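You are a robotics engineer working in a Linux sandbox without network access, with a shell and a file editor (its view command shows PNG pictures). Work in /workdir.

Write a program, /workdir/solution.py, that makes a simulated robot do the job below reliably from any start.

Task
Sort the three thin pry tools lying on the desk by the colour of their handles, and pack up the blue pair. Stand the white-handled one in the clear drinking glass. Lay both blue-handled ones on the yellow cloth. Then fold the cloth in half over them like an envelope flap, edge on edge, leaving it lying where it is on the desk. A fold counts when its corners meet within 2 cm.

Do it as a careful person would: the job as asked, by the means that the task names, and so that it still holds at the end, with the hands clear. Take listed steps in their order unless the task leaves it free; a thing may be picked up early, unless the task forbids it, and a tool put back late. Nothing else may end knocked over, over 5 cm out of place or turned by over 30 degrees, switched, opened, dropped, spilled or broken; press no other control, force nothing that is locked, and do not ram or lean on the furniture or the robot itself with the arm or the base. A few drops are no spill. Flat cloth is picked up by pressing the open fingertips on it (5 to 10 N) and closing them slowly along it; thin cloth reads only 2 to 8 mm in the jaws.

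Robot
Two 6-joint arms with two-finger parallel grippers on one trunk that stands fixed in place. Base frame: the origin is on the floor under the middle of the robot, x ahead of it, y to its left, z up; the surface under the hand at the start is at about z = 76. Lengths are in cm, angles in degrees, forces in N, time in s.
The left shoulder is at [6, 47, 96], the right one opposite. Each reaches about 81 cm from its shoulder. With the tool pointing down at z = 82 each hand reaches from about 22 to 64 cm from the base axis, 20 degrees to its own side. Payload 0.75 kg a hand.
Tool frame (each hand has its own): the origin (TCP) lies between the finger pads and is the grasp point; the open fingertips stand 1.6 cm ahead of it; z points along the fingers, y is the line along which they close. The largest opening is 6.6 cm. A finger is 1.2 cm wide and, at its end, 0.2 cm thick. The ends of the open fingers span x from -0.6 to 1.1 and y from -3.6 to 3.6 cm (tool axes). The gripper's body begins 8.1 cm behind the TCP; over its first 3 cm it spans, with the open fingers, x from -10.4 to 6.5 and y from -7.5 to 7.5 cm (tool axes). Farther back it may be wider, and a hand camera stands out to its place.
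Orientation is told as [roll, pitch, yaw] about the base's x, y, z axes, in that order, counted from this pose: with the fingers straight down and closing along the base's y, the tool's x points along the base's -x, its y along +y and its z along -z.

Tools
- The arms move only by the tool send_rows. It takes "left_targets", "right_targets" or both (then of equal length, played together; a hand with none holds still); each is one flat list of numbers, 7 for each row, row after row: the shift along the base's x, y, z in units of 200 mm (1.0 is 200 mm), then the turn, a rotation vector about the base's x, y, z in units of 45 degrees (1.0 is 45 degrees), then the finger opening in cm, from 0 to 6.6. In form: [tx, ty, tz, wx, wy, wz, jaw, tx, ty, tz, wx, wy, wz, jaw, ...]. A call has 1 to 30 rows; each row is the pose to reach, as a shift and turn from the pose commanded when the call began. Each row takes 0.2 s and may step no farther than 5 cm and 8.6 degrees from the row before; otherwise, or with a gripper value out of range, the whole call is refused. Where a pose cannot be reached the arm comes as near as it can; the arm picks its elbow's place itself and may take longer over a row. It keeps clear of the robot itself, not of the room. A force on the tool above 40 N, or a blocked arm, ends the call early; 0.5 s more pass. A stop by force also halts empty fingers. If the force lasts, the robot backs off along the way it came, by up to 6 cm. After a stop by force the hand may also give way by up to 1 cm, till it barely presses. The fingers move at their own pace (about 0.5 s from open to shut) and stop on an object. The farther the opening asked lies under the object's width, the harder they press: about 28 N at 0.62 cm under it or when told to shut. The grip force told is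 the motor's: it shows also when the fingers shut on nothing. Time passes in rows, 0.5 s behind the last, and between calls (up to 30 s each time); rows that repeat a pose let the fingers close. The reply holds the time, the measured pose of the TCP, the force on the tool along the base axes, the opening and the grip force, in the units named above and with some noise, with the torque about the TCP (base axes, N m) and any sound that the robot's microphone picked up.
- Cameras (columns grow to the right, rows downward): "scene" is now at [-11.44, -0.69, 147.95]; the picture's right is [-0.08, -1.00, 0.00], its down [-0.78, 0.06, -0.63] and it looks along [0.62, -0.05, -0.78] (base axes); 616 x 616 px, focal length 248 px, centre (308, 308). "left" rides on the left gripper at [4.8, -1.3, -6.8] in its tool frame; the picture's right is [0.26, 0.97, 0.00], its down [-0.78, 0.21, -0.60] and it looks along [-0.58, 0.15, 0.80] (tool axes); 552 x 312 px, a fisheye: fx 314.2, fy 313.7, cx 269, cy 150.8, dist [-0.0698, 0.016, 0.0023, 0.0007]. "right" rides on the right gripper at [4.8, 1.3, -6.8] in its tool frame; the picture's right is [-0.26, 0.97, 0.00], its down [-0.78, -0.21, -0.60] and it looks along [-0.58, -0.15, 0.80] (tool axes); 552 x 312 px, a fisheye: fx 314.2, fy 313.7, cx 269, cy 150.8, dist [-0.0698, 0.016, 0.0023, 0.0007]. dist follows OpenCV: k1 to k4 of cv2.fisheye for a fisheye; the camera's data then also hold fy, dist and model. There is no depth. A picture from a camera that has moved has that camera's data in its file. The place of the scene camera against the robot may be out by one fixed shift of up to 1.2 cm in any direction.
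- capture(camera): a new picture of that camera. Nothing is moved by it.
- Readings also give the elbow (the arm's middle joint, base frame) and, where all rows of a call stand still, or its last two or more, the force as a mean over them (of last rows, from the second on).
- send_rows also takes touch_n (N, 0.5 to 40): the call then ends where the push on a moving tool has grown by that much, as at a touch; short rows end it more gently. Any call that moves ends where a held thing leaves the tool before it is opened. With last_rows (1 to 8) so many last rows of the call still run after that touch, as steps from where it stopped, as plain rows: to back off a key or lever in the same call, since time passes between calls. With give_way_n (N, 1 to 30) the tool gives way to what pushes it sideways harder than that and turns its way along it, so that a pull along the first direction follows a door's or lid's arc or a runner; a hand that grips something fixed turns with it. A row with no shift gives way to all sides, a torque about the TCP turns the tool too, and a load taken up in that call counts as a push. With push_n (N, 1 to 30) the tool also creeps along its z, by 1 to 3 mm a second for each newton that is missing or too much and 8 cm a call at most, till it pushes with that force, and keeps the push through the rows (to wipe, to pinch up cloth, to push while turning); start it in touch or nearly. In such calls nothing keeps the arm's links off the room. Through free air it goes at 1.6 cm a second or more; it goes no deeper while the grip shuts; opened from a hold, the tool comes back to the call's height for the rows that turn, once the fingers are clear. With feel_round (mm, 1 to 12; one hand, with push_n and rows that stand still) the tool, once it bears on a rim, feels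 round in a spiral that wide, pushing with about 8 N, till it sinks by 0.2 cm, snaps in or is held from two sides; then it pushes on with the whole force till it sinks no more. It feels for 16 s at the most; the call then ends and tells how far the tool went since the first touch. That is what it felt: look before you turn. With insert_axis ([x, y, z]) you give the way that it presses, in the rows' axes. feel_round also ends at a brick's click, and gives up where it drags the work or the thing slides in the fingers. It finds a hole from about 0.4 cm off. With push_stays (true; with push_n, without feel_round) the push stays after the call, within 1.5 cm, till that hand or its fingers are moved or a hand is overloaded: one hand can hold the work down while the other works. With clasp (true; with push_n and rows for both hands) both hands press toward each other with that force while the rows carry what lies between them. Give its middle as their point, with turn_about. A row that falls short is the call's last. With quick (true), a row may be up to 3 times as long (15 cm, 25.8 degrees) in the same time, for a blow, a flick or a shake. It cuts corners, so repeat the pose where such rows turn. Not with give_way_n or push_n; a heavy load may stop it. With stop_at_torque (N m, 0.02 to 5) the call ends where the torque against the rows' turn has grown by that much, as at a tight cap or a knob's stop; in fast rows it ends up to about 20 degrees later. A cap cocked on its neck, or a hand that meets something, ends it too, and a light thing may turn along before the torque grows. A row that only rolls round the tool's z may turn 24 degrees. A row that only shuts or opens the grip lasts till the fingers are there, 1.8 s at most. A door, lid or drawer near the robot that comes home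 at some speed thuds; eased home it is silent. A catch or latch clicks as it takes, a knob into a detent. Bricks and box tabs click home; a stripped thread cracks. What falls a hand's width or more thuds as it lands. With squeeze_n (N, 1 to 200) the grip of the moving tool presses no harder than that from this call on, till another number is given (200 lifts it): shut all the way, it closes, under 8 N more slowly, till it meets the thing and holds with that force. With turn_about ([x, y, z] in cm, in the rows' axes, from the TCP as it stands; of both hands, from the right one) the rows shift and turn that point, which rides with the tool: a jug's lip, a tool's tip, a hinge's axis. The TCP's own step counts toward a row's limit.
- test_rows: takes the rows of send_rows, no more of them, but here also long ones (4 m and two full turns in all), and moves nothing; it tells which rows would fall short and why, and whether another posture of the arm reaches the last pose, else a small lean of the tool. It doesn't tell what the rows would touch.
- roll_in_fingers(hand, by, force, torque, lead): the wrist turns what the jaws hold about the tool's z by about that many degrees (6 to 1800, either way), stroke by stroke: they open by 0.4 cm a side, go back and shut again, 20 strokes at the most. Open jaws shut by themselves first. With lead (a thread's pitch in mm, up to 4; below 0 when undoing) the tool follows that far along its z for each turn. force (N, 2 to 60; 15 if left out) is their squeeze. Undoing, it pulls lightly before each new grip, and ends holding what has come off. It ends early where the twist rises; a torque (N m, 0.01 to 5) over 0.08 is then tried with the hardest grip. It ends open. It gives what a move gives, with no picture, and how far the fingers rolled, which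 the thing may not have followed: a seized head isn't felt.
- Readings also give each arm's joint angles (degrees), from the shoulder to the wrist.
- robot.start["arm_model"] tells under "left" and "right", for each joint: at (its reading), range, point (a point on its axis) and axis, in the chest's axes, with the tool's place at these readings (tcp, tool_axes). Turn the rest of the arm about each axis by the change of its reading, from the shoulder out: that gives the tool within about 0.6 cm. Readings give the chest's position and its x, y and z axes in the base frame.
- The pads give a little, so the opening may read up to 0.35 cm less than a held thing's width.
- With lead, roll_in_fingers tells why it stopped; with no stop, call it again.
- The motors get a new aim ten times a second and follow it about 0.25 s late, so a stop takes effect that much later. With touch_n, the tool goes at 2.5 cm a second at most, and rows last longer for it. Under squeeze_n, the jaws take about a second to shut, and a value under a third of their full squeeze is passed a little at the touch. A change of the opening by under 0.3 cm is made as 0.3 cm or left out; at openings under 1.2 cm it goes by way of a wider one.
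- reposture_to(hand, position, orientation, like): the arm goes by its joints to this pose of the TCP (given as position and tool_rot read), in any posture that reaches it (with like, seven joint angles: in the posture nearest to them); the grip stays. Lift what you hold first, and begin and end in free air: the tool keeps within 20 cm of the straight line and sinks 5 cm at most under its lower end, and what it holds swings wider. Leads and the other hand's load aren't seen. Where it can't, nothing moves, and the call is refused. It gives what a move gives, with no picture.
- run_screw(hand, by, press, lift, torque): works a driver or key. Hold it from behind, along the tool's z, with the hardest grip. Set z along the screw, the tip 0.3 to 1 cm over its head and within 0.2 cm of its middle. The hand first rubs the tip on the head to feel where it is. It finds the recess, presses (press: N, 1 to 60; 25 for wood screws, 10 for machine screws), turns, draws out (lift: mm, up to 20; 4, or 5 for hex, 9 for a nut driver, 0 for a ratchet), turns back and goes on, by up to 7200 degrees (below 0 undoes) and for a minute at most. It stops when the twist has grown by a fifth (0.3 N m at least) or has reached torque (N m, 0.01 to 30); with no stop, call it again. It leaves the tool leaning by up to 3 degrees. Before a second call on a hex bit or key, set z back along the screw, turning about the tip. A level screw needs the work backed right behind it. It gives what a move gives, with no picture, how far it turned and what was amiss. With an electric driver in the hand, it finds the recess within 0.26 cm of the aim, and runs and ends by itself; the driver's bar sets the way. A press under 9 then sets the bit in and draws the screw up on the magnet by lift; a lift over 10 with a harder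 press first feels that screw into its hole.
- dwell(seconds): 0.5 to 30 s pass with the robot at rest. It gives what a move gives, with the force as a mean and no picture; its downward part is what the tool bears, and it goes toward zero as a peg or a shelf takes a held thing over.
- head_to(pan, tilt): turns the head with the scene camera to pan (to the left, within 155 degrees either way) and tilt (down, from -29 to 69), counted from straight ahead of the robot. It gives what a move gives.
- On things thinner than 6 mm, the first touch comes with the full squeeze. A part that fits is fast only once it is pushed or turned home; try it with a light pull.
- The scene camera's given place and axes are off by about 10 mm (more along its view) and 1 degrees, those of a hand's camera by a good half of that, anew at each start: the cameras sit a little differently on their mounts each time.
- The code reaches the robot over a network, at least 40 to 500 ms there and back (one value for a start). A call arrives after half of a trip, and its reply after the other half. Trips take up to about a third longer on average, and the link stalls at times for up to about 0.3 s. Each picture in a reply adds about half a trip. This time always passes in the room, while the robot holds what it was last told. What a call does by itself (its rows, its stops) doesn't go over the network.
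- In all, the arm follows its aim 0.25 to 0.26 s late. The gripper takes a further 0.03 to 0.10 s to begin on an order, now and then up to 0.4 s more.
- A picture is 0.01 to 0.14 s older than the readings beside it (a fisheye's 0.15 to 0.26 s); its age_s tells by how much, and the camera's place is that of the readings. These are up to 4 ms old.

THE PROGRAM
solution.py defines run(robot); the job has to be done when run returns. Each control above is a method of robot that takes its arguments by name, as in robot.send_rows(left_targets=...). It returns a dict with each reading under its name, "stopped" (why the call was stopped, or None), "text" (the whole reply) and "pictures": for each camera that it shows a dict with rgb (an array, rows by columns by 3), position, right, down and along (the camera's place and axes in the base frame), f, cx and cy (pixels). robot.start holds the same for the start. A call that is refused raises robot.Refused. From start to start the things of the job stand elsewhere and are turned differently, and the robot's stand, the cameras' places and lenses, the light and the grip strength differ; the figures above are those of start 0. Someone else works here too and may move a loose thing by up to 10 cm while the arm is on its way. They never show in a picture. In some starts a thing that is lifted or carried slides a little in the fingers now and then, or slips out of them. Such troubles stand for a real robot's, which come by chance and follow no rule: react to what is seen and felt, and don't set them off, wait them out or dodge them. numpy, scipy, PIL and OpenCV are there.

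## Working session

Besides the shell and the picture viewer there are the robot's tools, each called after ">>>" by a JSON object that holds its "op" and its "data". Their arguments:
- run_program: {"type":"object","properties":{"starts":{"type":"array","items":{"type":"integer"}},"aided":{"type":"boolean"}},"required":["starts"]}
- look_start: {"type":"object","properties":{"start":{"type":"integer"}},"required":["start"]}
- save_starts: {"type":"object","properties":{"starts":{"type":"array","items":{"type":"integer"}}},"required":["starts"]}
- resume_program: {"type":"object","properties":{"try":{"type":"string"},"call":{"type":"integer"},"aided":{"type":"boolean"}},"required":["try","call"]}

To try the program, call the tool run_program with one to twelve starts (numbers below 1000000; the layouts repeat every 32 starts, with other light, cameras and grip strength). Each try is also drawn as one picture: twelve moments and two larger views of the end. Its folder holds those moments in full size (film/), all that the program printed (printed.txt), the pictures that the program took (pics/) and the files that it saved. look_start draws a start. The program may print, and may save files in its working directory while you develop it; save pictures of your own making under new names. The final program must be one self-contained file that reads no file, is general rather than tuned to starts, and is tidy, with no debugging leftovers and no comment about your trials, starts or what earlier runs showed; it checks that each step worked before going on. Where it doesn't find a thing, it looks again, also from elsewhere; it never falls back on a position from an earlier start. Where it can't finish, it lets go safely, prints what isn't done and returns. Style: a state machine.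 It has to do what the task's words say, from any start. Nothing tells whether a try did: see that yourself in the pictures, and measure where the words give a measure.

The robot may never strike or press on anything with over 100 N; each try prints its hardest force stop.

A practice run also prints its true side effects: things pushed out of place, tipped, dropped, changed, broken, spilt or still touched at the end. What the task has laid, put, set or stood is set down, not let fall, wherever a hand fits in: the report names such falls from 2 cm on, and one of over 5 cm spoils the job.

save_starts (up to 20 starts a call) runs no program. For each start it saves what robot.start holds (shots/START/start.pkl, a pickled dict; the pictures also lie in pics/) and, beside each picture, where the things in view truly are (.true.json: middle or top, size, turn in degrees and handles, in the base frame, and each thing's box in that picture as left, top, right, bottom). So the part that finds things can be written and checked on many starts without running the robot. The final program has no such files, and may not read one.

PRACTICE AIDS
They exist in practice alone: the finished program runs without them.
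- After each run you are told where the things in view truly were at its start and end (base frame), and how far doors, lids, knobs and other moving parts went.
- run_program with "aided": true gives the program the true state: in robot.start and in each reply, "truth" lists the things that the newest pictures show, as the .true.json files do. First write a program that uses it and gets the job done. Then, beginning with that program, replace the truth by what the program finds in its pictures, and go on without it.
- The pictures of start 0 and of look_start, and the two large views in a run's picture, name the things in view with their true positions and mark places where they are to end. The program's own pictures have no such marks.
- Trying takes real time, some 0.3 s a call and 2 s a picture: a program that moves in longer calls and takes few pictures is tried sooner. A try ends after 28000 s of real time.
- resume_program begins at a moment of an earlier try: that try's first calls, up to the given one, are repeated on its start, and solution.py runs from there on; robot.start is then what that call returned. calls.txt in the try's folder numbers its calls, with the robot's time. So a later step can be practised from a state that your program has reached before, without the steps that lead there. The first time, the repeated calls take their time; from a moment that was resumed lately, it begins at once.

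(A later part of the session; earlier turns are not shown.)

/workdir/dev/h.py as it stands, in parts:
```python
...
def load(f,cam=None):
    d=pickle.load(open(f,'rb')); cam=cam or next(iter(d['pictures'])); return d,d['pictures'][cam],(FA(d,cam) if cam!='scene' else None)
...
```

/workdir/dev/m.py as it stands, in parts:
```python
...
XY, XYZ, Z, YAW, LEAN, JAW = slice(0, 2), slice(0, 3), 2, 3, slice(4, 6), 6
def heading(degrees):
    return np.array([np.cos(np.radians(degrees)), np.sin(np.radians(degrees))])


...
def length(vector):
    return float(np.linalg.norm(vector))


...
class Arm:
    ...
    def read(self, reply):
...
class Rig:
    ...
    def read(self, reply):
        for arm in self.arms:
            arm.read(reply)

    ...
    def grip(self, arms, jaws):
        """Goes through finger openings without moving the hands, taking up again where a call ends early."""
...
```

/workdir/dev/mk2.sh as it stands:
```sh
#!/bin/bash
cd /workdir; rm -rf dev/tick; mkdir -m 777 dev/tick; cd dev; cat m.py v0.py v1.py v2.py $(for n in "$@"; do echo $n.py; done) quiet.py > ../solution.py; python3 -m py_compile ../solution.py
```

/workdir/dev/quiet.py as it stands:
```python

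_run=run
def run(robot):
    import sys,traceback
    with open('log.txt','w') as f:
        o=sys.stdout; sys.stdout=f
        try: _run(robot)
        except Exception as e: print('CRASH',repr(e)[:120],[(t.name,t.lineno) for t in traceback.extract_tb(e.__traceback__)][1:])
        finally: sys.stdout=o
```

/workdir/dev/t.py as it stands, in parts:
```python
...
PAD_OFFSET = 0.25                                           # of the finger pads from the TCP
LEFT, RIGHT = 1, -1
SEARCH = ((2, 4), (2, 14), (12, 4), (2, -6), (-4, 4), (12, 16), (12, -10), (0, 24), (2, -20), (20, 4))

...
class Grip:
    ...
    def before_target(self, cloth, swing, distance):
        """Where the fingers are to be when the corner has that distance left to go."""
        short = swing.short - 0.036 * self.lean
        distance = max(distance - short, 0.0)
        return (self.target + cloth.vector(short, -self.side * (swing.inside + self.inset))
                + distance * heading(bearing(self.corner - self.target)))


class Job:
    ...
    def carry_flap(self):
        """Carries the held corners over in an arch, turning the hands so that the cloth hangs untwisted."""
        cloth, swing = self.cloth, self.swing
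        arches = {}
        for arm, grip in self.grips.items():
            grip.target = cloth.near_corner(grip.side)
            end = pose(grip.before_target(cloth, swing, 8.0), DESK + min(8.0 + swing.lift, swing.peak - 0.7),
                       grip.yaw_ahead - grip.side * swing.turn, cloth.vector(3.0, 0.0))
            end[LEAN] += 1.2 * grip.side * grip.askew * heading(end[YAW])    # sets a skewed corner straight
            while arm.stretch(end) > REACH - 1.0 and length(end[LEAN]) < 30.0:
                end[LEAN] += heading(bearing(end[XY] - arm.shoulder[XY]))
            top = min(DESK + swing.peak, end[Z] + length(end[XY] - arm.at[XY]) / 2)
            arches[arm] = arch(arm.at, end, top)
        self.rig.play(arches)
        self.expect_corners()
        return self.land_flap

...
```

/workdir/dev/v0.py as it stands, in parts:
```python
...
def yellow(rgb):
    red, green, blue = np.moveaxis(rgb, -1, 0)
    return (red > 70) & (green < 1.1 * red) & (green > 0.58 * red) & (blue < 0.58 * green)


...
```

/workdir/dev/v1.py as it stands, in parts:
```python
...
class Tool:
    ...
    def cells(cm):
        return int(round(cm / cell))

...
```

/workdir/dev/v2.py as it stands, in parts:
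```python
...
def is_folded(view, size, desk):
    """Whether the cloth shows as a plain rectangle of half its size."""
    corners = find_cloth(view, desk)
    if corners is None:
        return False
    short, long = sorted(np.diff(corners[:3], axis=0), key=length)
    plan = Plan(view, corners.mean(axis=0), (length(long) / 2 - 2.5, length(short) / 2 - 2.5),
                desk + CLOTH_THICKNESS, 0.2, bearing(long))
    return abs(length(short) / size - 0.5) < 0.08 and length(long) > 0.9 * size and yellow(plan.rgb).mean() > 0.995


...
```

```bash
cd /workdir; python3 - <<'E'
s=open('dev/v2.py').read()
s=s.replace('''    """Whether the cloth shows as a plain rectangle of half its size."""''','''    """Whether the cloth shows as a plain rectangle of half its size, with no tool and no loose edge on it."""''')
s=s.replace('''    return abs(length(short) / size - 0.5) < 0.08 and length(long) > 0.9 * size and yellow(plan.rgb).mean() > 0.995
''','''    shade = ndimage.gaussian_filter(plan.rgb[..., :2].mean(axis=2), (1, 3))
    crease = np.percentile(1.0 - shade / ndimage.grey_closing(shade, size=(plan.cells(1.8), 1)), 99)
    return (abs(length(short) / size - 0.5) < 0.09 and length(long) > 0.9 * size
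            and yellow(plan.rgb).mean() > 0.995 and crease < 0.065)
''')
open('dev/v2.py','w').write(s)
E
python3 dev/c18.py | tail -3 | cut -c1-600; echo; cat > dev/c19.py <<'E'
import glob,pickle,numpy as np
np.set_printoptions(precision=1,suppress=True)
A=[]
for d in sorted(glob.glob('/workdir/runs/0[34]*')):
    n=int(d.split('start')[1]); r=int(d.split('/')[-1][:3])
    fs=sorted(glob.glob(d+'/cap_*checkfold_scene.pkl'))
    if not fs or n%32 in(11,18,21) or r<33: continue
    T=[t for t in pickle.load(open(fs[-1],'rb')).get('truth') or [] if 'cloth' in t['name']]
    if T: k=np.array(T[0]['own_corners']); A.append(np.r_[k[3]-k[0],k[2]-k[1]]); print(r,n,A[-1],end=' | ')
A=np.array(A); print(); print(A.mean(0).round(2).tolist(),A.std(0).round(2).tolist())
E
python3 dev/c19.py; grep -l . runs/043_*/printed.txt | head -1; cat runs/043_start300/printed.txt
```

```text
40 good: crease [1.46 2.37 2.75 3.08] short [16.   16.17 17.1  18.24 18.59] refused []
[(np.float32(3.1), '040_start50'), (np.float32(2.8), '044_start117'), (np.float32(2.5), '045_start181'), (np.float32(2.4), '044_start53'), (np.float32(2.4), '045_start25')]
2.2/c2.4/s17.2/1  2.5/c2.0/s16.2/0  2.9/c1.2/s18.2/1  3.1/c2.5/s17.9/1  3.2/c0.5/s18.6/1  3.8/c2.6/s17.5/1  4.0/c30.4/s18.2/0  4.3/c29.1/s17.2/0  4.8/c22.4/s16.9/0  11.3/c13.1/s17.1/0  13.7/c27.3/s17.7/0  13.8/c13.8/s17.8/0  13.9/c24.2/s17.5/0  14.0/c11.7/s18.2/0  14.3/c10.3/s18.1/0  14.4/c18.5/s18.1/0  14.6/c25.5/s18.5/0  14.8/c9.8/s18.6/0  15.6/c10.2/s19.3/0  

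45 20 [ 0.6  0.2  0.8 -0.5  0.9  1. ] | 45 25 [ 0.1  0.   0.8 -0.4  0.5  1. ] | 
[0.35, 0.1, 0.8, -0.45, 0.7, 1.0] [0.25, 0.1, 0.0, 0.05, 0.2, 0.0]
runs/043_start300/printed.txt
Done.
```

```bash
cd /workdir; bash dev/final.sh; ls runs | sed 's/.*start//' | sort -n | uniq | tail -12 | tr '\n' ' '; ls shots | sort -n | tail -3; cp solution.py dev/solution_048.py
```

```text
unused ['_', '__init__']
undefined ['trouble']
1285 lines
306 307 308 309 331 338 341 363 370 395 402 434 217
218
219
```

>>> {"op": "run_program", "data": {"starts": [500,501,502,503,504,505,506,507,508,509,510,511]}}

```text
start 500: the program ran to its end; ended at 405 s after 293 calls; force stops 0; side effects: none; picture: runs/048_start500/film.png
truly, at the start (base frame, cm): pry tool middle [30.3, 24.0, 76.4], turned -90.0 degrees; beaker top [46.4, 17.3, 77.2], turned 1.0 degrees; pry tool middle [30.3, 19.0, 76.4], turned -90.0 degrees; microfibre cloth middle [40.3, -7.3, 76.3], its own corners [[23.8, 9.7, 76.3], [23.5, -22.7, 76.4], [55.8, -23.5, 76.5], [56.0, 8.7, 76.7]], 100% lying open; pry tool middle [30.3, 14.0, 76.4], turned -90.0 degrees; right desk area top [40.2, -7.2, 76.0], turned -90.0 degrees; rinsing glass middle [46.4, 17.3, 80.6], turned 1.0 degrees; joystick middle [66.9, 14.8, 89.3], turned to -0.0 degrees (shut 0.0, open -12.0); start button middle [64.6, 7.4, 81.1], slid to -0.0 (shut 0.0, open 0.3)
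truly, at the end (base frame, cm): pry tool middle [47.3, 18.1, 82.6], turned 172.0 degrees; beaker top [46.4, 17.3, 77.2], turned 1.0 degrees; microfibre cloth middle [32.3, -6.9, 76.7], its own corners [[24.3, 9.4, 76.3], [24.7, -22.9, 76.4], [24.1, -22.2, 77.3], [24.8, 9.7, 77.0]], 52% lying open; right desk area top [40.2, -7.2, 76.0], turned -90.0 degrees; rinsing glass middle [46.4, 17.3, 80.6], turned 1.0 degrees; task lamp switch middle [54.6, -26.2, 78.8], slid to 0.0 (shut 0.0, open 0.7); joystick middle [66.9, 14.8, 89.3], turned to -0.0 degrees (shut 0.0, open -12.0); nippers handle middle [60.3, 46.7, 76.7], turned to -0.0 degrees (shut 0.0, open 14.0); blue nippers middle [63.2, 45.8, 76.7], turned -129.0 degrees; circuit board middle [65.9, 39.8, 76.9], turned -38.0 degrees
truly, parts that move: joystick turns from 0 (shut) to -12 (open) degrees: -0 at the start, -0 to -0 on the way, -0 at the end; start button slides from 0 (shut) to 3 (open) mm: -0 at the start, -0 to -0 on the way, -0 at the end; nippers handle turns from 0 (shut) to 14 (open) degrees: -0 at the start, -0 to -0 on the way, -0 at the end; wall lamp button slides from 0 (shut) to 3 (open) mm: -0 at the start, -0 to -0 on the way, -0 at the end; select button slides from 0 (shut) to 3 (open) mm: -0 at the start, -0 to -0 on the way, -0 at the end; b button slides from 0 (shut) to 3 (open) mm: -0 at the start, -0 to -0 on the way, -0 at the end; a button slides from 0 (shut) to 3 (open) mm: -0 at the start, -0 to -0 on the way, -0 at the end; r button slides from 0 (shut) to 3 (open) mm: -0 at the start, -0 to -0 on the way, -0 at the end
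Done.

start 501: the program ran to its end; ended at 358 s after 313 calls; force stops 0; side effects: none; picture: runs/048_start501/film.png
truly, at the start (base frame, cm): pry tool middle [30.3, 24.0, 76.4], turned -90.0 degrees; pry tool middle [30.3, 19.0, 76.4], turned -90.0 degrees; microfibre cloth middle [40.3, -7.3, 76.3], its own corners [[23.8, 9.7, 76.3], [23.5, -22.7, 76.4], [55.8, -23.5, 76.5], [56.0, 8.8, 76.7]], 100% lying open; pry tool middle [30.3, 14.0, 76.4], turned -90.0 degrees; right desk area top [40.2, -7.2, 76.0], turned -90.0 degrees; rinsing glass middle [49.1, 15.3, 80.6], turned -165.0 degrees; joystick middle [66.9, 14.8, 89.3], turned to -0.0 degrees (shut 0.0, open -12.0); coin button middle [67.9, 27.0, 87.5], slid to -0.0 (shut 0.0, open 0.3); start button middle [64.6, 7.4, 81.1], slid to -0.0 (shut 0.0, open 0.3); arcade control panel middle [72.1, 8.9, 85.3], turned to -0.0 degrees (shut 0.0, open 75.0); circuit board middle [65.9, 39.8, 76.9], turned -38.0 degrees; select button middle [67.5, 2.5, 81.1], slid to -0.0 (shut 0.0, open 0.3); screen link lead middle [78.6, 31.4, 98.8]; nippers handle middle [60.3, 46.7, 76.7], turned to -0.0 degrees (shut 0.0, open 14.0); blue nippers middle [63.2, 45.8, 76.7], turned -129.0 degrees; b button middle [72.7, 3.9, 85.8], slid to -0.0 (shut 0.0, open 0.3)
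truly, at the end (base frame, cm): pry tool middle [49.7, 16.4, 82.6], turned -155.0 degrees; beaker top [49.1, 15.3, 77.2], turned -165.0 degrees; microfibre cloth middle [32.0, -6.7, 76.7], its own corners [[24.0, 9.6, 76.3], [24.5, -22.7, 76.4], [24.2, -22.2, 77.3], [24.1, 9.8, 77.0]], 52% lying open; right desk area top [40.2, -7.2, 76.0], turned -90.0 degrees; rinsing glass middle [49.1, 15.3, 80.6], turned -165.0 degrees; task lamp switch middle [54.6, -26.2, 78.8], slid to 0.0 (shut 0.0, open 0.7); joystick middle [66.9, 14.8, 89.3], turned to -0.0 degrees (shut 0.0, open -12.0); blue nippers middle [63.2, 45.8, 76.7], turned -129.0 degrees; circuit board middle [65.9, 39.8, 76.9], turned -38.0 degrees
truly, parts that move: joystick turns from 0 (shut) to -12 (open) degrees: -0 at the start, -0 to -0 on the way, -0 at the end; coin button slides from 0 (shut) to 3 (open) mm: -0 at the start, -0 to -0 on the way, -0 at the end; start button slides from 0 (shut) to 3 (open) mm: -0 at the start, -0 to -0 on the way, -0 at the end; arcade control panel turns from 0 (shut) to 75 (open) degrees: -0 at the start, -0 to -0 on the way, -0 at the end; select button slides from 0 (shut) to 3 (open) mm: -0 at the start, -0 to -0 on the way, -0 at the end; nippers handle turns from 0 (shut) to 14 (open) degrees: -0 at the start, -0 to -0 on the way, -0 at the end; b button slides from 0 (shut) to 3 (open) mm: -0 at the start, -0 to -0 on the way, -0 at the end; task lamp switch slides from 0 (shut) to 7 (open) mm: 0 at the start, 0 to 0 on the way, 0 at the end
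pick_white: the white tool is not where it was
Done.

start 502: the program ran to its end; ended at 316 s after 283 calls; force stops 0; side effects: none; picture: runs/048_start502/film.png
truly, at the start (base frame, cm): pry tool middle [30.3, 24.0, 76.4], turned -90.0 degrees; beaker top [44.7, 23.5, 77.2], turned 86.0 degrees; pry tool middle [30.3, 19.0, 76.4], turned -90.0 degrees; microfibre cloth middle [40.3, -7.3, 76.3], its own corners [[23.8, 9.7, 76.3], [23.5, -22.7, 76.4], [55.8, -23.5, 76.5], [56.0, 8.7, 76.7]], 100% lying open; pry tool middle [30.3, 14.0, 76.4], turned -90.0 degrees; right desk area top [40.2, -7.2, 76.0], turned -90.0 degrees; rinsing glass middle [44.7, 23.5, 80.6], turned 86.0 degrees; coin button middle [67.9, 27.0, 87.5], slid to -0.0 (shut 0.0, open 0.3); joystick middle [66.9, 14.8, 89.3], turned to -0.0 degrees (shut 0.0, open -12.0); task lamp switch middle [54.6, -26.2, 78.8], slid to 0.0 (shut 0.0, open 0.7); start button middle [64.6, 7.4, 81.1], slid to -0.0 (shut 0.0, open 0.3); select button middle [67.5, 2.4, 81.1], slid to -0.0 (shut 0.0, open 0.3); b button middle [72.7, 3.9, 85.8], slid to -0.0 (shut 0.0, open 0.3); nippers handle middle [60.3, 46.7, 76.7], turned to -0.0 degrees (shut 0.0, open 14.0); circuit board middle [65.9, 39.8, 76.9], turned -38.0 degrees; blue nippers middle [63.2, 45.8, 76.7], turned -129.0 degrees
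truly, at the end (base frame, cm): pry tool middle [45.2, 24.6, 82.6], turned 177.0 degrees; beaker top [44.7, 23.5, 77.2], turned 86.0 degrees; microfibre cloth middle [31.7, -6.8, 76.7], its own corners [[24.1, 9.4, 76.3], [24.7, -22.7, 76.4], [24.2, -22.7, 77.3], [22.8, 9.2, 76.6]], 53% lying open; right desk area top [40.2, -7.2, 76.0], turned -90.0 degrees; rinsing glass middle [44.7, 23.5, 80.6], turned 86.0 degrees; task lamp switch middle [54.6, -26.2, 78.8], slid to 0.0 (shut 0.0, open 0.7); joystick middle [66.9, 14.8, 89.3], turned to -0.0 degrees (shut 0.0, open -12.0); nippers handle middle [60.3, 46.7, 76.7], turned to -0.0 degrees (shut 0.0, open 14.0); monitor power button middle [73.3, -39.6, 100.6], slid to -0.0 (shut 0.0, open 0.2); blue nippers middle [63.2, 45.8, 76.7], turned -129.0 degrees; circuit board middle [65.9, 39.8, 76.9], turned -38.0 degrees
truly, parts that move: coin button slides from 0 (shut) to 3 (open) mm: -0 at the start, -0 to -0 on the way, -0 at the end; joystick turns from 0 (shut) to -12 (open) degrees: -0 at the start, -0 to -0 on the way, -0 at the end; task lamp switch slides from 0 (shut) to 7 (open) mm: 0 at the start, 0 to 0 on the way, 0 at the end; start button slides from 0 (shut) to 3 (open) mm: -0 at the start, -0 to -0 on the way, -0 at the end; select button slides from 0 (shut) to 3 (open) mm: -0 at the start, -0 to -0 on the way, -0 at the end; b button slides from 0 (shut) to 3 (open) mm: -0 at the start, -0 to -0 on the way, -0 at the end; nippers handle turns from 0 (shut) to 14 (open) degrees: -0 at the start, -0 to -0 on the way, -0 at the end; monitor power button slides from 0 (shut) to 2 (open) mm: -0 at the start, -0 to -0 on the way, -0 at the end
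Done.

start 503: the program ran to its end; ended at 398 s after 307 calls; force stops 0; side effects: none; picture: runs/048_start503/film.png
truly, at the start (base frame, cm): pry tool middle [30.3, 24.0, 76.4], turned -90.0 degrees; beaker top [47.7, 22.4, 77.2], turned -5.0 degrees; pry tool middle [30.3, 19.0, 76.4], turned -90.0 degrees; microfibre cloth middle [40.3, -7.3, 76.3], its own corners [[23.8, 9.7, 76.3], [23.5, -22.7, 76.4], [55.8, -23.5, 76.5], [56.0, 8.7, 76.7]], 100% lying open; pry tool middle [30.3, 14.0, 76.4], turned -90.0 degrees; right desk area top [40.2, -7.2, 76.0], turned -90.0 degrees; rinsing glass middle [47.7, 22.4, 80.6], turned -5.0 degrees; coin button middle [67.9, 27.0, 87.5], slid to -0.0 (shut 0.0, open 0.3); joystick middle [66.9, 14.8, 89.3], turned to -0.0 degrees (shut 0.0, open -12.0); task lamp switch middle [54.6, -26.2, 78.8], slid to 0.0 (shut 0.0, open 0.7); screen link lead middle [78.6, 31.4, 98.8]; start button middle [64.6, 7.4, 81.1], slid to -0.0 (shut 0.0, open 0.3); select button middle [67.5, 2.4, 81.1], slid to -0.0 (shut 0.0, open 0.3); nippers handle middle [60.3, 46.7, 76.7], turned to -0.0 degrees (shut 0.0, open 14.0); circuit board middle [65.9, 39.8, 76.9], turned -38.0 degrees; blue nippers middle [63.2, 45.8, 76.7], turned -129.0 degrees
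truly, at the end (base frame, cm): pry tool middle [48.0, 23.5, 82.6], turned 162.0 degrees; microfibre cloth middle [32.1, -6.9, 76.7], its own corners [[24.6, 9.5, 76.3], [24.8, -22.8, 76.4], [23.4, -21.8, 77.4], [24.6, 9.9, 76.9]], 53% lying open; right desk area top [40.2, -7.2, 76.0], turned -90.0 degrees; rinsing glass middle [47.7, 22.4, 80.6], turned -5.0 degrees; task lamp switch middle [54.6, -26.2, 78.8], slid to 0.0 (shut 0.0, open 0.7); joystick middle [66.9, 14.8, 89.3], turned to -0.0 degrees (shut 0.0, open -12.0); monitor power button middle [73.3, -39.6, 100.6], slid to -0.0 (shut 0.0, open 0.2); wall lamp button middle [63.0, -61.2, 98.2], slid to -0.0 (shut 0.0, open 0.3); blue nippers middle [63.2, 45.8, 76.7], turned -129.0 degrees; circuit board middle [65.9, 39.8, 76.9], turned -38.0 degrees
truly, parts that move: coin button slides from 0 (shut) to 3 (open) mm: -0 at the start, -0 to -0 on the way, -0 at the end; joystick turns from 0 (shut) to -12 (open) degrees: -0 at the start, -0 to -0 on the way, -0 at the end; task lamp switch slides from 0 (shut) to 7 (open) mm: 0 at the start, 0 to 0 on the way, 0 at the end; start button slides from 0 (shut) to 3 (open) mm: -0 at the start, -0 to -0 on the way, -0 at the end; select button slides from 0 (shut) to 3 (open) mm: -0 at the start, -0 to -0 on the way, -0 at the end; nippers handle turns from 0 (shut) to 14 (open) degrees: -0 at the start, -0 to -0 on the way, -0 at the end; monitor power button slides from 0 (shut) to 2 (open) mm: -0 at the start, -0 to -0 on the way, -0 at the end; wall lamp button slides from 0 (shut) to 3 (open) mm: -0 at the start, -0 to -0 on the way, -0 at the end
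Done.

start 504: the program ran to its end; ended at 425 s after 352 calls; force stops 0; side effects: none; picture: runs/048_start504/film.png
truly, at the start (base frame, cm): pry tool middle [30.3, 24.0, 76.4], turned -90.0 degrees; beaker top [45.1, 17.7, 77.2], turned 13.0 degrees; pry tool middle [30.3, 19.0, 76.4], turned -90.0 degrees; microfibre cloth middle [40.3, -7.3, 76.3], its own corners [[23.8, 9.7, 76.3], [23.5, -22.7, 76.4], [55.8, -23.5, 76.5], [56.0, 8.8, 76.7]], 100% lying open; pry tool middle [30.3, 14.0, 76.4], turned -90.0 degrees; right desk area top [40.2, -7.2, 76.0], turned -90.0 degrees; rinsing glass middle [45.1, 17.7, 80.6], turned 13.0 degrees; joystick middle [66.9, 14.8, 89.3], turned to -0.0 degrees (shut 0.0, open -12.0); coin button middle [67.9, 27.0, 87.5], slid to -0.0 (shut 0.0, open 0.3); start button middle [64.6, 7.4, 81.1], slid to -0.0 (shut 0.0, open 0.3); task lamp switch middle [54.6, -26.2, 78.8], slid to 0.0 (shut 0.0, open 0.7); circuit board middle [65.9, 39.8, 76.9], turned -38.0 degrees; nippers handle middle [60.3, 46.7, 76.7], turned to -0.0 degrees (shut 0.0, open 14.0); select button middle [67.5, 2.5, 81.1], slid to -0.0 (shut 0.0, open 0.3); blue nippers middle [63.2, 45.8, 76.7], turned -129.0 degrees; arcade control panel middle [72.1, 8.9, 85.3], turned to -0.0 degrees (shut 0.0, open 75.0)
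truly, at the end (base frame, cm): pry tool middle [45.7, 18.6, 82.6], turned 124.0 degrees; beaker top [45.1, 17.7, 77.2], turned 13.0 degrees; microfibre cloth middle [32.4, -6.7, 76.7], its own corners [[24.8, 9.9, 76.3], [24.5, -22.4, 76.5], [24.2, -22.1, 77.4], [24.8, 9.7, 77.1]], 51% lying open; right desk area top [40.2, -7.2, 76.0], turned -90.0 degrees; rinsing glass middle [45.1, 17.7, 80.6], turned 13.0 degrees; task lamp switch middle [54.6, -26.2, 78.8], slid to 0.0 (shut 0.0, open 0.7); joystick middle [66.9, 14.8, 89.3], turned to -0.0 degrees (shut 0.0, open -12.0); nippers handle middle [60.3, 46.7, 76.7], turned to -0.0 degrees (shut 0.0, open 14.0); blue nippers middle [63.2, 45.8, 76.7], turned -129.0 degrees; circuit board middle [65.9, 39.8, 76.9], turned -38.0 degrees
truly, parts that move: joystick turns from 0 (shut) to -12 (open) degrees: -0 at the start, -0 to -0 on the way, -0 at the end; coin button slides from 0 (shut) to 3 (open) mm: -0 at the start, -0 to -0 on the way, -0 at the end; start button slides from 0 (shut) to 3 (open) mm: -0 at the start, -0 to -0 on the way, -0 at the end; task lamp switch slides from 0 (shut) to 7 (open) mm: 0 at the start, 0 to 0 on the way, 0 at the end; nippers handle turns from 0 (shut) to 14 (open) degrees: -0 at the start, -0 to -0 on the way, -0 at the end; select button slides from 0 (shut) to 3 (open) mm: -0 at the start, -0 to -0 on the way, -0 at the end; arcade control panel turns from 0 (shut) to 75 (open) degrees: -0 at the start, -0 to -0 on the way, -0 at the end; wall lamp button slides from 0 (shut) to 3 (open) mm: -0 at the start, -0 to -0 on the way, -0 at the end
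pick_white: stopped in row 4 (left hand): the held thing left the tool; the commanded pose is now the measured one
Done.

start 505: the program ran to its end; ended at 325 s after 293 calls; force stops 0; side effects: none; picture: runs/048_start505/film.png
truly, at the start (base frame, cm): pry tool middle [30.3, 19.0, 76.4], turned -90.0 degrees; beaker top [45.1, 19.9, 77.2], turned 154.0 degrees; pry tool middle [30.3, 14.0, 76.4], turned -90.0 degrees; microfibre cloth middle [40.3, -12.3, 76.3], its own corners [[23.8, 4.7, 76.3], [23.5, -27.7, 76.4], [55.8, -28.5, 76.5], [56.0, 3.8, 76.7]], 100% lying open; pry tool middle [30.3, 9.0, 76.4], turned -90.0 degrees; right desk area top [40.2, -12.2, 76.0], turned -90.0 degrees; rinsing glass middle [45.1, 19.9, 80.6], turned 154.0 degrees; joystick middle [66.9, 9.8, 89.3], turned to -0.0 degrees (shut 0.0, open -12.0); coin button middle [67.9, 22.0, 87.5], slid to -0.0 (shut 0.0, open 0.3); start button middle [64.6, 2.4, 81.1], slid to -0.0 (shut 0.0, open 0.3); select button middle [67.5, -2.5, 81.1], slid to -0.0 (shut 0.0, open 0.3); b button middle [72.7, -1.1, 85.8], slid to -0.0 (shut 0.0, open 0.3)
truly, at the end (base frame, cm): pry tool middle [46.0, 20.8, 82.6], turned -146.0 degrees; beaker top [45.1, 19.9, 77.2], turned 154.0 degrees; microfibre cloth middle [32.3, -12.0, 76.7], its own corners [[24.6, 4.7, 76.3], [24.3, -27.6, 76.4], [24.2, -27.5, 77.1], [25.3, 4.6, 77.0]], 52% lying open; right desk area top [40.2, -12.2, 76.0], turned -90.0 degrees; rinsing glass middle [45.1, 19.9, 80.6], turned 154.0 degrees; task lamp switch middle [54.6, -31.2, 78.8], slid to 0.0 (shut 0.0, open 0.7); nippers handle middle [60.3, 41.7, 76.7], turned to -0.0 degrees (shut 0.0, open 14.0); blue nippers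 middle [63.2, 40.8, 76.7], turned -129.0 degrees; circuit board middle [65.9, 34.8, 76.9], turned -38.0 degrees; joystick middle [66.9, 9.8, 89.3], turned to -0.0 degrees (shut 0.0, open -12.0)
truly, parts that move: joystick turns from 0 (shut) to -12 (open) degrees: -0 at the start, -0 to -0 on the way, -0 at the end; coin button slides from 0 (shut) to 3 (open) mm: -0 at the start, -0 to -0 on the way, -0 at the end; start button slides from 0 (shut) to 3 (open) mm: -0 at the start, -0 to -0 on the way, -0 at the end; select button slides from 0 (shut) to 3 (open) mm: -0 at the start, -0 to -0 on the way, -0 at the end; b button slides from 0 (shut) to 3 (open) mm: -0 at the start, -0 to -0 on the way, -0 at the end; nippers handle turns from 0 (shut) to 14 (open) degrees: -0 at the start, -0 to -0 on the way, -0 at the end; a button slides from 0 (shut) to 3 (open) mm: -0 at the start, -0 to -0 on the way, -0 at the end; r button slides from 0 (shut) to 3 (open) mm: -0 at the start, -0 to -0 on the way, -0 at the end
Done.

start 506: the program ran to its end; ended at 448 s after 301 calls; force stops 0; side effects: none; picture: runs/048_start506/film.png
truly, at the start (base frame, cm): pry tool middle [30.3, 24.0, 76.4], turned -90.0 degrees; beaker top [43.9, 16.2, 77.2], turned 167.0 degrees; pry tool middle [30.3, 19.0, 76.4], turned -90.0 degrees; microfibre cloth middle [40.3, -7.3, 76.3], its own corners [[23.8, 9.7, 76.3], [23.5, -22.7, 76.4], [55.8, -23.5, 76.5], [56.0, 8.8, 76.7]], 100% lying open; pry tool middle [30.3, 14.0, 76.4], turned -90.0 degrees; right desk area top [40.2, -7.2, 76.0], turned -90.0 degrees; rinsing glass middle [43.9, 16.2, 80.6], turned 167.0 degrees; joystick middle [66.9, 14.8, 89.3], turned to -0.0 degrees (shut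 0.0, open -12.0); task lamp switch middle [54.6, -26.2, 78.8], slid to 0.0 (shut 0.0, open 0.7); coin button middle [67.9, 27.0, 87.5], slid to -0.0 (shut 0.0, open 0.3); start button middle [64.6, 7.4, 81.1], slid to -0.0 (shut 0.0, open 0.3); select button middle [67.5, 2.5, 81.1], slid to -0.0 (shut 0.0, open 0.3); b button middle [72.7, 3.9, 85.8], slid to -0.0 (shut 0.0, open 0.3); arcade control panel middle [72.1, 8.9, 85.3], turned to -0.0 degrees (shut 0.0, open 75.0); a button middle [74.9, 0.8, 86.0], slid to -0.0 (shut 0.0, open 0.3); circuit board middle [65.9, 39.8, 76.9], turned -38.0 degrees
truly, at the end (base frame, cm): pry tool middle [44.2, 17.4, 82.6], turned 145.0 degrees; beaker top [43.9, 16.2, 77.2], turned 167.0 degrees; microfibre cloth middle [32.1, -6.8, 76.7], its own corners [[24.7, 9.9, 76.3], [24.0, -22.5, 76.4], [23.8, -22.3, 77.2], [24.7, 9.6, 77.1]], 52% lying open; right desk area top [40.2, -7.2, 76.0], turned -90.0 degrees; rinsing glass middle [43.9, 16.2, 80.6], turned 167.0 degrees; joystick middle [66.9, 14.8, 89.3], turned to -0.0 degrees (shut 0.0, open -12.0); blue nippers middle [63.2, 45.8, 76.7], turned -129.0 degrees; circuit board middle [65.9, 39.8, 76.9], turned -38.0 degrees
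truly, parts that move: joystick turns from 0 (shut) to -12 (open) degrees: -0 at the start, -0 to -0 on the way, -0 at the end; task lamp switch slides from 0 (shut) to 7 (open) mm: 0 at the start, 0 to 0 on the way, 0 at the end; coin button slides from 0 (shut) to 3 (open) mm: -0 at the start, -0 to -0 on the way, -0 at the end; start button slides from 0 (shut) to 3 (open) mm: -0 at the start, -0 to -0 on the way, -0 at the end; select button slides from 0 (shut) to 3 (open) mm: -0 at the start, -0 to -0 on the way, -0 at the end; b button slides from 0 (shut) to 3 (open) mm: -0 at the start, -0 to -0 on the way, -0 at the end; arcade control panel turns from 0 (shut) to 75 (open) degrees: -0 at the start, -0 to -0 on the way, -0 at the end; a button slides from 0 (shut) to 3 (open) mm: -0 at the start, -0 to -0 on the way, -0 at the end
pick_white: the white tool is not where it was
Done.

start 507: the program ran to its end; ended at 420 s after 313 calls; force stops 0; side effects: none; picture: runs/048_start507/film.png
truly, at the start (base frame, cm): pry tool middle [30.3, 24.0, 76.4], turned -90.0 degrees; beaker top [45.4, 27.8, 77.2], turned 95.0 degrees; pry tool middle [30.3, 19.0, 76.4], turned -90.0 degrees; microfibre cloth middle [40.3, -7.3, 76.3], its own corners [[23.8, 9.7, 76.3], [23.5, -22.7, 76.4], [55.8, -23.5, 76.5], [56.0, 8.7, 76.7]], 100% lying open; pry tool middle [30.3, 14.0, 76.4], turned -90.0 degrees; right desk area top [40.2, -7.2, 76.0], turned -90.0 degrees; rinsing glass middle [45.4, 27.8, 80.6], turned 95.0 degrees; coin button middle [67.9, 27.0, 87.5], slid to -0.0 (shut 0.0, open 0.3); joystick middle [66.9, 14.8, 89.3], turned to -0.0 degrees (shut 0.0, open -12.0); nippers handle middle [60.3, 46.7, 76.7], turned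 to -0.0 degrees (shut 0.0, open 14.0); blue nippers middle [63.2, 45.8, 76.7], turned -129.0 degrees; circuit board middle [65.9, 39.8, 76.9], turned -38.0 degrees; screen link lead middle [78.6, 31.4, 98.8]; start button middle [64.6, 7.4, 81.1], slid to -0.0 (shut 0.0, open 0.3); task lamp switch middle [54.6, -26.2, 78.8], slid to 0.0 (shut 0.0, open 0.7); video plug middle [69.1, 42.5, 76.8], turned -38.0 degrees
truly, at the end (base frame, cm): pry tool middle [45.0, 29.0, 82.6], turned -172.0 degrees; microfibre cloth middle [32.2, -7.1, 76.7], its own corners [[25.0, 9.8, 76.3], [23.9, -22.5, 76.4], [23.5, -22.1, 78.0], [25.1, 9.4, 77.2]], 52% lying open; right desk area top [40.2, -7.2, 76.0], turned -90.0 degrees; rinsing glass middle [45.4, 27.8, 80.6], turned 95.0 degrees; task lamp switch middle [54.6, -26.2, 78.8], slid to 0.0 (shut 0.0, open 0.7); joystick middle [66.9, 14.8, 89.3], turned to -0.0 degrees (shut 0.0, open -12.0); blue nippers middle [63.2, 45.8, 76.7], turned -129.0 degrees; circuit board middle [65.9, 39.8, 76.9], turned -38.0 degrees
truly, parts that move: coin button slides from 0 (shut) to 3 (open) mm: -0 at the start, -0 to -0 on the way, -0 at the end; joystick turns from 0 (shut) to -12 (open) degrees: -0 at the start, -0 to -0 on the way, -0 at the end; nippers handle turns from 0 (shut) to 14 (open) degrees: -0 at the start, -0 to -0 on the way, -0 at the end; start button slides from 0 (shut) to 3 (open) mm: -0 at the start, -0 to -0 on the way, -0 at the end; task lamp switch slides from 0 (shut) to 7 (open) mm: 0 at the start, 0 to 0 on the way, 0 at the end; wall lamp button slides from 0 (shut) to 3 (open) mm: -0 at the start, -0 to -0 on the way, -0 at the end; select button slides from 0 (shut) to 3 (open) mm: -0 at the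 start, -0 to -0 on the way, -0 at the end; b button slides from 0 (shut) to 3 (open) mm: -0 at the start, -0 to -0 on the way, -0 at the end
Done.

start 508: the program ran to its end; ended at 410 s after 349 calls; force stops 0; side effects: none; picture: runs/048_start508/film.png
truly, at the start (base frame, cm): pry tool middle [30.3, 24.0, 76.4], turned -90.0 degrees; pry tool middle [30.3, 19.0, 76.4], turned -90.0 degrees; microfibre cloth middle [40.3, -7.3, 76.3], its own corners [[23.8, 9.7, 76.3], [23.5, -22.7, 76.4], [55.8, -23.5, 76.5], [56.0, 8.8, 76.7]], 100% lying open; pry tool middle [30.3, 14.0, 76.4], turned -90.0 degrees; right desk area top [40.2, -7.2, 76.0], turned -90.0 degrees; rinsing glass middle [48.1, 23.3, 80.6], turned 142.0 degrees; joystick middle [66.9, 14.8, 89.3], turned to -0.0 degrees (shut 0.0, open -12.0); coin button middle [67.9, 27.0, 87.5], slid to -0.0 (shut 0.0, open 0.3); start button middle [64.6, 7.4, 81.1], slid to -0.0 (shut 0.0, open 0.3)
truly, at the end (base frame, cm): pry tool middle [47.0, 24.7, 82.8], turned 136.0 degrees; beaker top [47.9, 23.0, 77.2], turned 142.0 degrees; microfibre cloth middle [32.4, -6.5, 76.7], its own corners [[24.8, 10.0, 76.3], [24.3, -22.3, 76.5], [24.2, -22.0, 77.3], [24.9, 9.8, 77.2]], 51% lying open; right desk area top [40.2, -7.2, 76.0], turned -90.0 degrees; rinsing glass middle [47.9, 23.0, 80.6], turned 142.0 degrees; task lamp switch middle [54.6, -26.2, 78.8], slid to 0.0 (shut 0.0, open 0.7); joystick middle [66.9, 14.8, 89.3], turned to -0.0 degrees (shut 0.0, open -12.0); blue nippers middle [63.2, 45.8, 76.7], turned -129.0 degrees; circuit board middle [65.9, 39.8, 76.9], turned -38.0 degrees
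truly, parts that move: joystick turns from 0 (shut) to -12 (open) degrees: -0 at the start, -0 to -0 on the way, -0 at the end; coin button slides from 0 (shut) to 3 (open) mm: -0 at the start, -0 to -0 on the way, -0 at the end; start button slides from 0 (shut) to 3 (open) mm: -0 at the start, -0 to -0 on the way, -0 at the end; nippers handle turns from 0 (shut) to 14 (open) degrees: -0 at the start, -0 to -0 on the way, -0 at the end; select button slides from 0 (shut) to 3 (open) mm: -0 at the start, -0 to -0 on the way, -0 at the end; b button slides from 0 (shut) to 3 (open) mm: -0 at the start, -0 to -0 on the way, -0 at the end; a button slides from 0 (shut) to 3 (open) mm: -0 at the start, -0 to -0 on the way, -0 at the end; r button slides from 0 (shut) to 3 (open) mm: -0 at the start, -0 to -0 on the way, -0 at the end
Done.

start 509: the program ran to its end; ended at 454 s after 308 calls; force stops 0; side effects: none; picture: runs/048_start509/film.png
truly, at the start (base frame, cm): pry tool middle [30.3, 24.0, 76.4], turned -90.0 degrees; beaker top [44.7, 23.9, 77.2], turned 164.0 degrees; pry tool middle [30.3, 19.0, 76.4], turned -90.0 degrees; microfibre cloth middle [40.3, -7.3, 76.3], its own corners [[23.8, 9.7, 76.3], [23.5, -22.7, 76.4], [55.8, -23.5, 76.5], [56.0, 8.8, 76.7]], 100% lying open; pry tool middle [30.3, 14.0, 76.4], turned -90.0 degrees; right desk area top [40.2, -7.2, 76.0], turned -90.0 degrees; rinsing glass middle [44.7, 23.9, 80.6], turned 164.0 degrees; joystick middle [66.9, 14.8, 89.3], turned to -0.0 degrees (shut 0.0, open -12.0); coin button middle [67.9, 27.0, 87.5], slid to -0.0 (shut 0.0, open 0.3); start button middle [64.6, 7.4, 81.1], slid to -0.0 (shut 0.0, open 0.3); task lamp switch middle [54.6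, -26.2, 78.8], slid to 0.0 (shut 0.0, open 0.7)
truly, at the end (base frame, cm): pry tool middle [44.8, 25.0, 82.6], turned -152.0 degrees; beaker top [44.7, 23.9, 77.2], turned 164.0 degrees; microfibre cloth middle [32.0, -6.9, 76.7], its own corners [[24.8, 9.9, 76.3], [23.8, -22.4, 76.4], [23.9, -21.9, 77.7], [24.6, 9.8, 77.0]], 52% lying open; right desk area top [40.2, -7.2, 76.0], turned -90.0 degrees; rinsing glass middle [44.7, 23.9, 80.6], turned 164.0 degrees; task lamp switch middle [54.6, -26.2, 78.8], slid to 0.0 (shut 0.0, open 0.7); joystick middle [66.9, 14.8, 89.3], turned to -0.0 degrees (shut 0.0, open -12.0); wall lamp button middle [63.0, -61.1, 98.2], slid to -0.0 (shut 0.0, open 0.3); blue nippers middle [63.2, 45.8, 76.7], turned -129.0 degrees; circuit board middle [65.9, 39.8, 76.9], turned -38.0 degrees
truly, parts that move: joystick turns from 0 (shut) to -12 (open) degrees: -0 at the start, -0 to -0 on the way, -0 at the end; coin button slides from 0 (shut) to 3 (open) mm: -0 at the start, -0 to -0 on the way, -0 at the end; start button slides from 0 (shut) to 3 (open) mm: -0 at the start, -0 to -0 on the way, -0 at the end; task lamp switch slides from 0 (shut) to 7 (open) mm: 0 at the start, 0 to 0 on the way, 0 at the end; nippers handle turns from 0 (shut) to 14 (open) degrees: -0 at the start, -0 to -0 on the way, -0 at the end; select button slides from 0 (shut) to 3 (open) mm: -0 at the start, -0 to -0 on the way, -0 at the end; b button slides from 0 (shut) to 3 (open) mm: -0 at the start, -0 to -0 on the way, -0 at the end; a button slides from 0 (shut) to 3 (open) mm: -0 at the start, -0 to -0 on the way, -0 at the end
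Done.

start 510: the program ran to its end; ended at 411 s after 323 calls; force stops 0; side effects: none; picture: runs/048_start510/film.png
truly, at the start (base frame, cm): pry tool middle [30.3, 24.0, 76.4], turned -90.0 degrees; beaker top [46.3, 25.8, 77.2], turned 41.0 degrees; pry tool middle [30.3, 19.0, 76.4], turned -90.0 degrees; microfibre cloth middle [40.3, -7.3, 76.3], its own corners [[23.8, 9.7, 76.3], [23.5, -22.7, 76.4], [55.8, -23.5, 76.5], [56.0, 8.8, 76.7]], 100% lying open; pry tool middle [30.3, 14.0, 76.4], turned -90.0 degrees; right desk area top [40.2, -7.2, 76.0], turned -90.0 degrees; rinsing glass middle [46.3, 25.8, 80.6], turned 41.0 degrees; coin button middle [67.9, 27.0, 87.5], slid to -0.0 (shut 0.0, open 0.3); nippers handle middle [60.3, 46.7, 76.7], turned to -0.0 degrees (shut 0.0, open 14.0); blue nippers middle [63.2, 45.8, 76.7], turned -129.0 degrees; joystick middle [66.9, 14.8, 89.3], turned to -0.0 degrees (shut 0.0, open -12.0); circuit board middle [65.9, 39.8, 76.9], turned -38.0 degrees; screen link lead middle [78.6, 31.4, 98.8]; video plug middle [69.1, 42.5, 76.8], turned -38.0 degrees; board power plug middle [70.2, 41.0, 76.7], turned -38.0 degrees; barrel plug middle [71.9, 36.7, 76.7], turned -139.0 degrees
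truly, at the end (base frame, cm): pry tool middle [46.2, 27.0, 82.6], turned 40.0 degrees; beaker top [46.3, 25.8, 77.2], turned 41.0 degrees; microfibre cloth middle [31.8, -6.2, 76.7], its own corners [[24.8, 10.5, 76.3], [23.2, -21.4, 76.5], [22.8, -20.9, 77.2], [25.4, 10.9, 77.2]], 51% lying open; right desk area top [40.2, -7.2, 76.0], turned -90.0 degrees; rinsing glass middle [46.3, 25.8, 80.6], turned 41.0 degrees; task lamp switch middle [54.6, -26.2, 78.8], slid to 0.0 (shut 0.0, open 0.7); joystick middle [66.9, 14.8, 89.3], turned to -0.0 degrees (shut 0.0, open -12.0); blue nippers middle [63.2, 45.8, 76.7], turned -129.0 degrees; circuit board middle [65.9, 39.8, 76.9], turned -38.0 degrees
truly, parts that move: coin button slides from 0 (shut) to 3 (open) mm: -0 at the start, -0 to -0 on the way, -0 at the end; nippers handle turns from 0 (shut) to 14 (open) degrees: -0 at the start, -0 to -0 on the way, -0 at the end; joystick turns from 0 (shut) to -12 (open) degrees: -0 at the start, -0 to -0 on the way, -0 at the end; select button slides from 0 (shut) to 3 (open) mm: -0 at the start, -0 to -0 on the way, -0 at the end; start button slides from 0 (shut) to 3 (open) mm: -0 at the start, -0 to -0 on the way, -0 at the end; b button slides from 0 (shut) to 3 (open) mm: -0 at the start, -0 to -0 on the way, -0 at the end; a button slides from 0 (shut) to 3 (open) mm: -0 at the start, -0 to -0 on the way, -0 at the end; r button slides from 0 (shut) to 3 (open) mm: -0 at the start, -0 to -0 on the way, -0 at the end
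Done.

start 511: the program ran to its end; ended at 374 s after 348 calls; force stops 0; side effects: none; picture: runs/048_start511/film.png
truly, at the start (base frame, cm): pry tool middle [30.3, 24.0, 76.4], turned -90.0 degrees; pry tool middle [30.3, 19.0, 76.4], turned -90.0 degrees; microfibre cloth middle [40.3, -7.3, 76.3], its own corners [[23.8, 9.7, 76.3], [23.5, -22.7, 76.4], [55.8, -23.5, 76.5], [56.0, 8.8, 76.7]], 100% lying open; pry tool middle [30.3, 14.0, 76.4], turned -90.0 degrees; right desk area top [40.2, -7.2, 76.0], turned -90.0 degrees; rinsing glass middle [48.3, 24.7, 80.6], turned 12.0 degrees; coin button middle [67.9, 27.0, 87.5], slid to -0.0 (shut 0.0, open 0.3); nippers handle middle [60.3, 46.7, 76.7], turned to -0.0 degrees (shut 0.0, open 14.0); joystick middle [66.9, 14.8, 89.3], turned to -0.0 degrees (shut 0.0, open -12.0); blue nippers middle [63.2, 45.8, 76.7], turned -129.0 degrees; circuit board middle [65.9, 39.8, 76.9], turned -38.0 degrees; video plug middle [69.1, 42.5, 76.8], turned -38.0 degrees; board power plug middle [70.2, 41.0, 76.7], turned -38.0 degrees; start button middle [64.6, 7.4, 81.1], slid to -0.0 (shut 0.0, open 0.3); barrel plug middle [71.9, 36.7, 76.7], turned -139.0 degrees; screen link lead middle [78.6, 31.4, 98.8]
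truly, at the end (base frame, cm): pry tool middle [49.2, 25.6, 82.6], turned 49.0 degrees; beaker top [48.3, 24.7, 77.2], turned 12.0 degrees; microfibre cloth middle [32.3, -6.9, 76.7], its own corners [[24.6, 9.8, 76.3], [24.4, -22.6, 76.4], [24.0, -22.5, 77.0], [24.7, 9.3, 77.0]], 52% lying open; right desk area top [40.2, -7.2, 76.0], turned -90.0 degrees; rinsing glass middle [48.3, 24.7, 80.6], turned 12.0 degrees; task lamp switch middle [54.6, -26.2, 78.8], slid to 0.0 (shut 0.0, open 0.7); joystick middle [66.9, 14.8, 89.3], turned to -0.0 degrees (shut 0.0, open -12.0); wall lamp button middle [63.0, -61.1, 98.2], slid to -0.0 (shut 0.0, open 0.3); blue nippers middle [63.2, 45.8, 76.7], turned -129.0 degrees; circuit board middle [65.9, 39.8, 76.9], turned -38.0 degrees
truly, parts that move: coin button slides from 0 (shut) to 3 (open) mm: -0 at the start, -0 to -0 on the way, -0 at the end; nippers handle turns from 0 (shut) to 14 (open) degrees: -0 at the start, -0 to -0 on the way, -0 at the end; joystick turns from 0 (shut) to -12 (open) degrees: -0 at the start, -0 to -0 on the way, -0 at the end; start button slides from 0 (shut) to 3 (open) mm: -0 at the start, -0 to -0 on the way, -0 at the end; monitor power button slides from 0 (shut) to 2 (open) mm: -0 at the start, -0 to -0 on the way, -0 at the end; wall lamp button slides from 0 (shut) to 3 (open) mm: -0 at the start, -0 to -0 on the way, -0 at the end; select button slides from 0 (shut) to 3 (open) mm: -0 at the start, -0 to -0 on the way, -0 at the end; b button slides from 0 (shut) to 3 (open) mm: -0 at the start, -0 to -0 on the way, -0 at the end
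raise_white: stopped in row 8 (left hand): the held thing left the tool; the commanded pose is now the measured one
Done.
```

```bash
cd /workdir; for d in runs/048_*; do echo "$d: $(cat $d/printed.txt | cut -c1-110 | tr '\n' '|')"; done
```

```text
runs/048_start500: Done.|
runs/048_start501: pick_white: the white tool is not where it was|Done.|
runs/048_start502: Done.|
runs/048_start503: Done.|
runs/048_start504: pick_white: stopped in row 4 (left hand): the held thing left the tool; the commanded pose is now the measured|Done.|
runs/048_start505: Done.|
runs/048_start506: pick_white: the white tool is not where it was|Done.|
runs/048_start507: Done.|
runs/048_start508: Done.|
runs/048_start509: Done.|
runs/048_start510: Done.|
runs/048_start511: raise_white: stopped in row 8 (left hand): the held thing left the tool; the commanded pose is now the measure|Done.|
```

```bash
cd /workdir; python3 - <<'E'
import numpy as np
np.set_printoptions(precision=2,suppress=True)
C={500:[[24.3,9.4,76.3],[24.7,-22.9,76.4],[24.1,-22.2,77.3],[24.8,9.7,77.0]],
501:[[24.0,9.6,76.3],[24.5,-22.7,76.4],[24.2,-22.2,77.3],[24.1,9.8,77.0]],
502:[[24.1,9.4,76.3],[24.7,-22.7,76.4],[24.2,-22.7,77.3],[22.8,9.2,76.6]],
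503:[[24.6,9.5,76.3],[24.8,-22.8,76.4],[23.4,-21.8,77.4],[24.6,9.9,76.9]],
504:[[24.8,9.9,76.3],[24.5,-22.4,76.5],[24.2,-22.1,77.4],[24.8,9.7,77.1]],
505:[[24.6,4.7,76.3],[24.3,-27.6,76.4],[24.2,-27.5,77.1],[25.3,4.6,77.0]],
506:[[24.7,9.9,76.3],[24.0,-22.5,76.4],[23.8,-22.3,77.2],[24.7,9.6,77.1]],
507:[[25.0,9.8,76.3],[23.9,-22.5,76.4],[23.5,-22.1,78.0],[25.1,9.4,77.2]],
508:[[24.8,10.0,76.3],[24.3,-22.3,76.5],[24.2,-22.0,77.3],[24.9,9.8,77.2]],
509:[[24.8,9.9,76.3],[23.8,-22.4,76.4],[23.9,-21.9,77.7],[24.6,9.8,77.0]],
510:[[24.8,10.5,76.3],[23.2,-21.4,76.5],[22.8,-20.9,77.2],[25.4,10.9,77.2]],
511:[[24.6,9.8,76.3],[24.4,-22.6,76.4],[24.0,-22.5,77.0],[24.7,9.3,77.0]]}
A=[]
for n,k in C.items():
    k=np.array(k); a,b=k[3]-k[0],k[2]-k[1]; A.append(np.r_[a,b]); print(n,round(np.linalg.norm(a),2),round(np.linalg.norm(b),2),round(np.linalg.norm(b[:2]),2))
print(np.mean(A,0),np.std(A,0))
E
```

```text
500 0.91 1.29 0.92
501 0.73 1.07 0.58
502 1.35 1.03 0.5
503 0.72 1.99 1.72
504 0.82 0.99 0.42
505 0.99 0.71 0.14
506 0.85 0.85 0.28
507 0.99 1.7 0.57
508 0.93 0.86 0.32
509 0.73 1.4 0.51
510 1.15 0.95 0.64
511 0.87 0.73 0.41
[ 0.06 -0.06  0.73 -0.38  0.38  0.92] [0.49 0.3  0.16 0.36 0.27 0.26]
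```

```bash
cd /workdir; for s in 306 434 363 395; do grep -h "lean" runs/047_start$s/press.txt | tail -2 | sed 's/.*yaw/yaw/' | tr '\n' ' '; echo; done
python3 - <<'E'
t=open('dev/t.py').read()
t=t.replace("LEFT, RIGHT = 1, -1\n","COEF, KEEP = 0.055, 0.0\nLEFT, RIGHT = 1, -1\n")
t=t.replace("swing.short - 0.036 * self.lean","swing.short - COEF * self.lean")
t=t.replace("end[LEAN] += 1.2 * grip.side * grip.askew * heading(end[YAW])","end[LEAN] += (1.2 * grip.side * grip.askew + KEEP * grip.lean) * heading(end[YAW])")
open('dev/t.py','w').write(t)
E
cat > dev/p.py <<'E'
ONLY_FOLD=False
PAR=[dict(short2=2.05),dict(short2=2.05,KEEP=0.8),dict(short2=2.7)]
E
bash dev/mk2.sh t d p
```

```text
yaw -3 lean 0 yaw 42 lean 0 
yaw -1 lean 0 yaw 44 lean 0 
yaw -3 lean 0 yaw 42 lean 0 
yaw -5 lean 0 yaw 40 lean 0 
```

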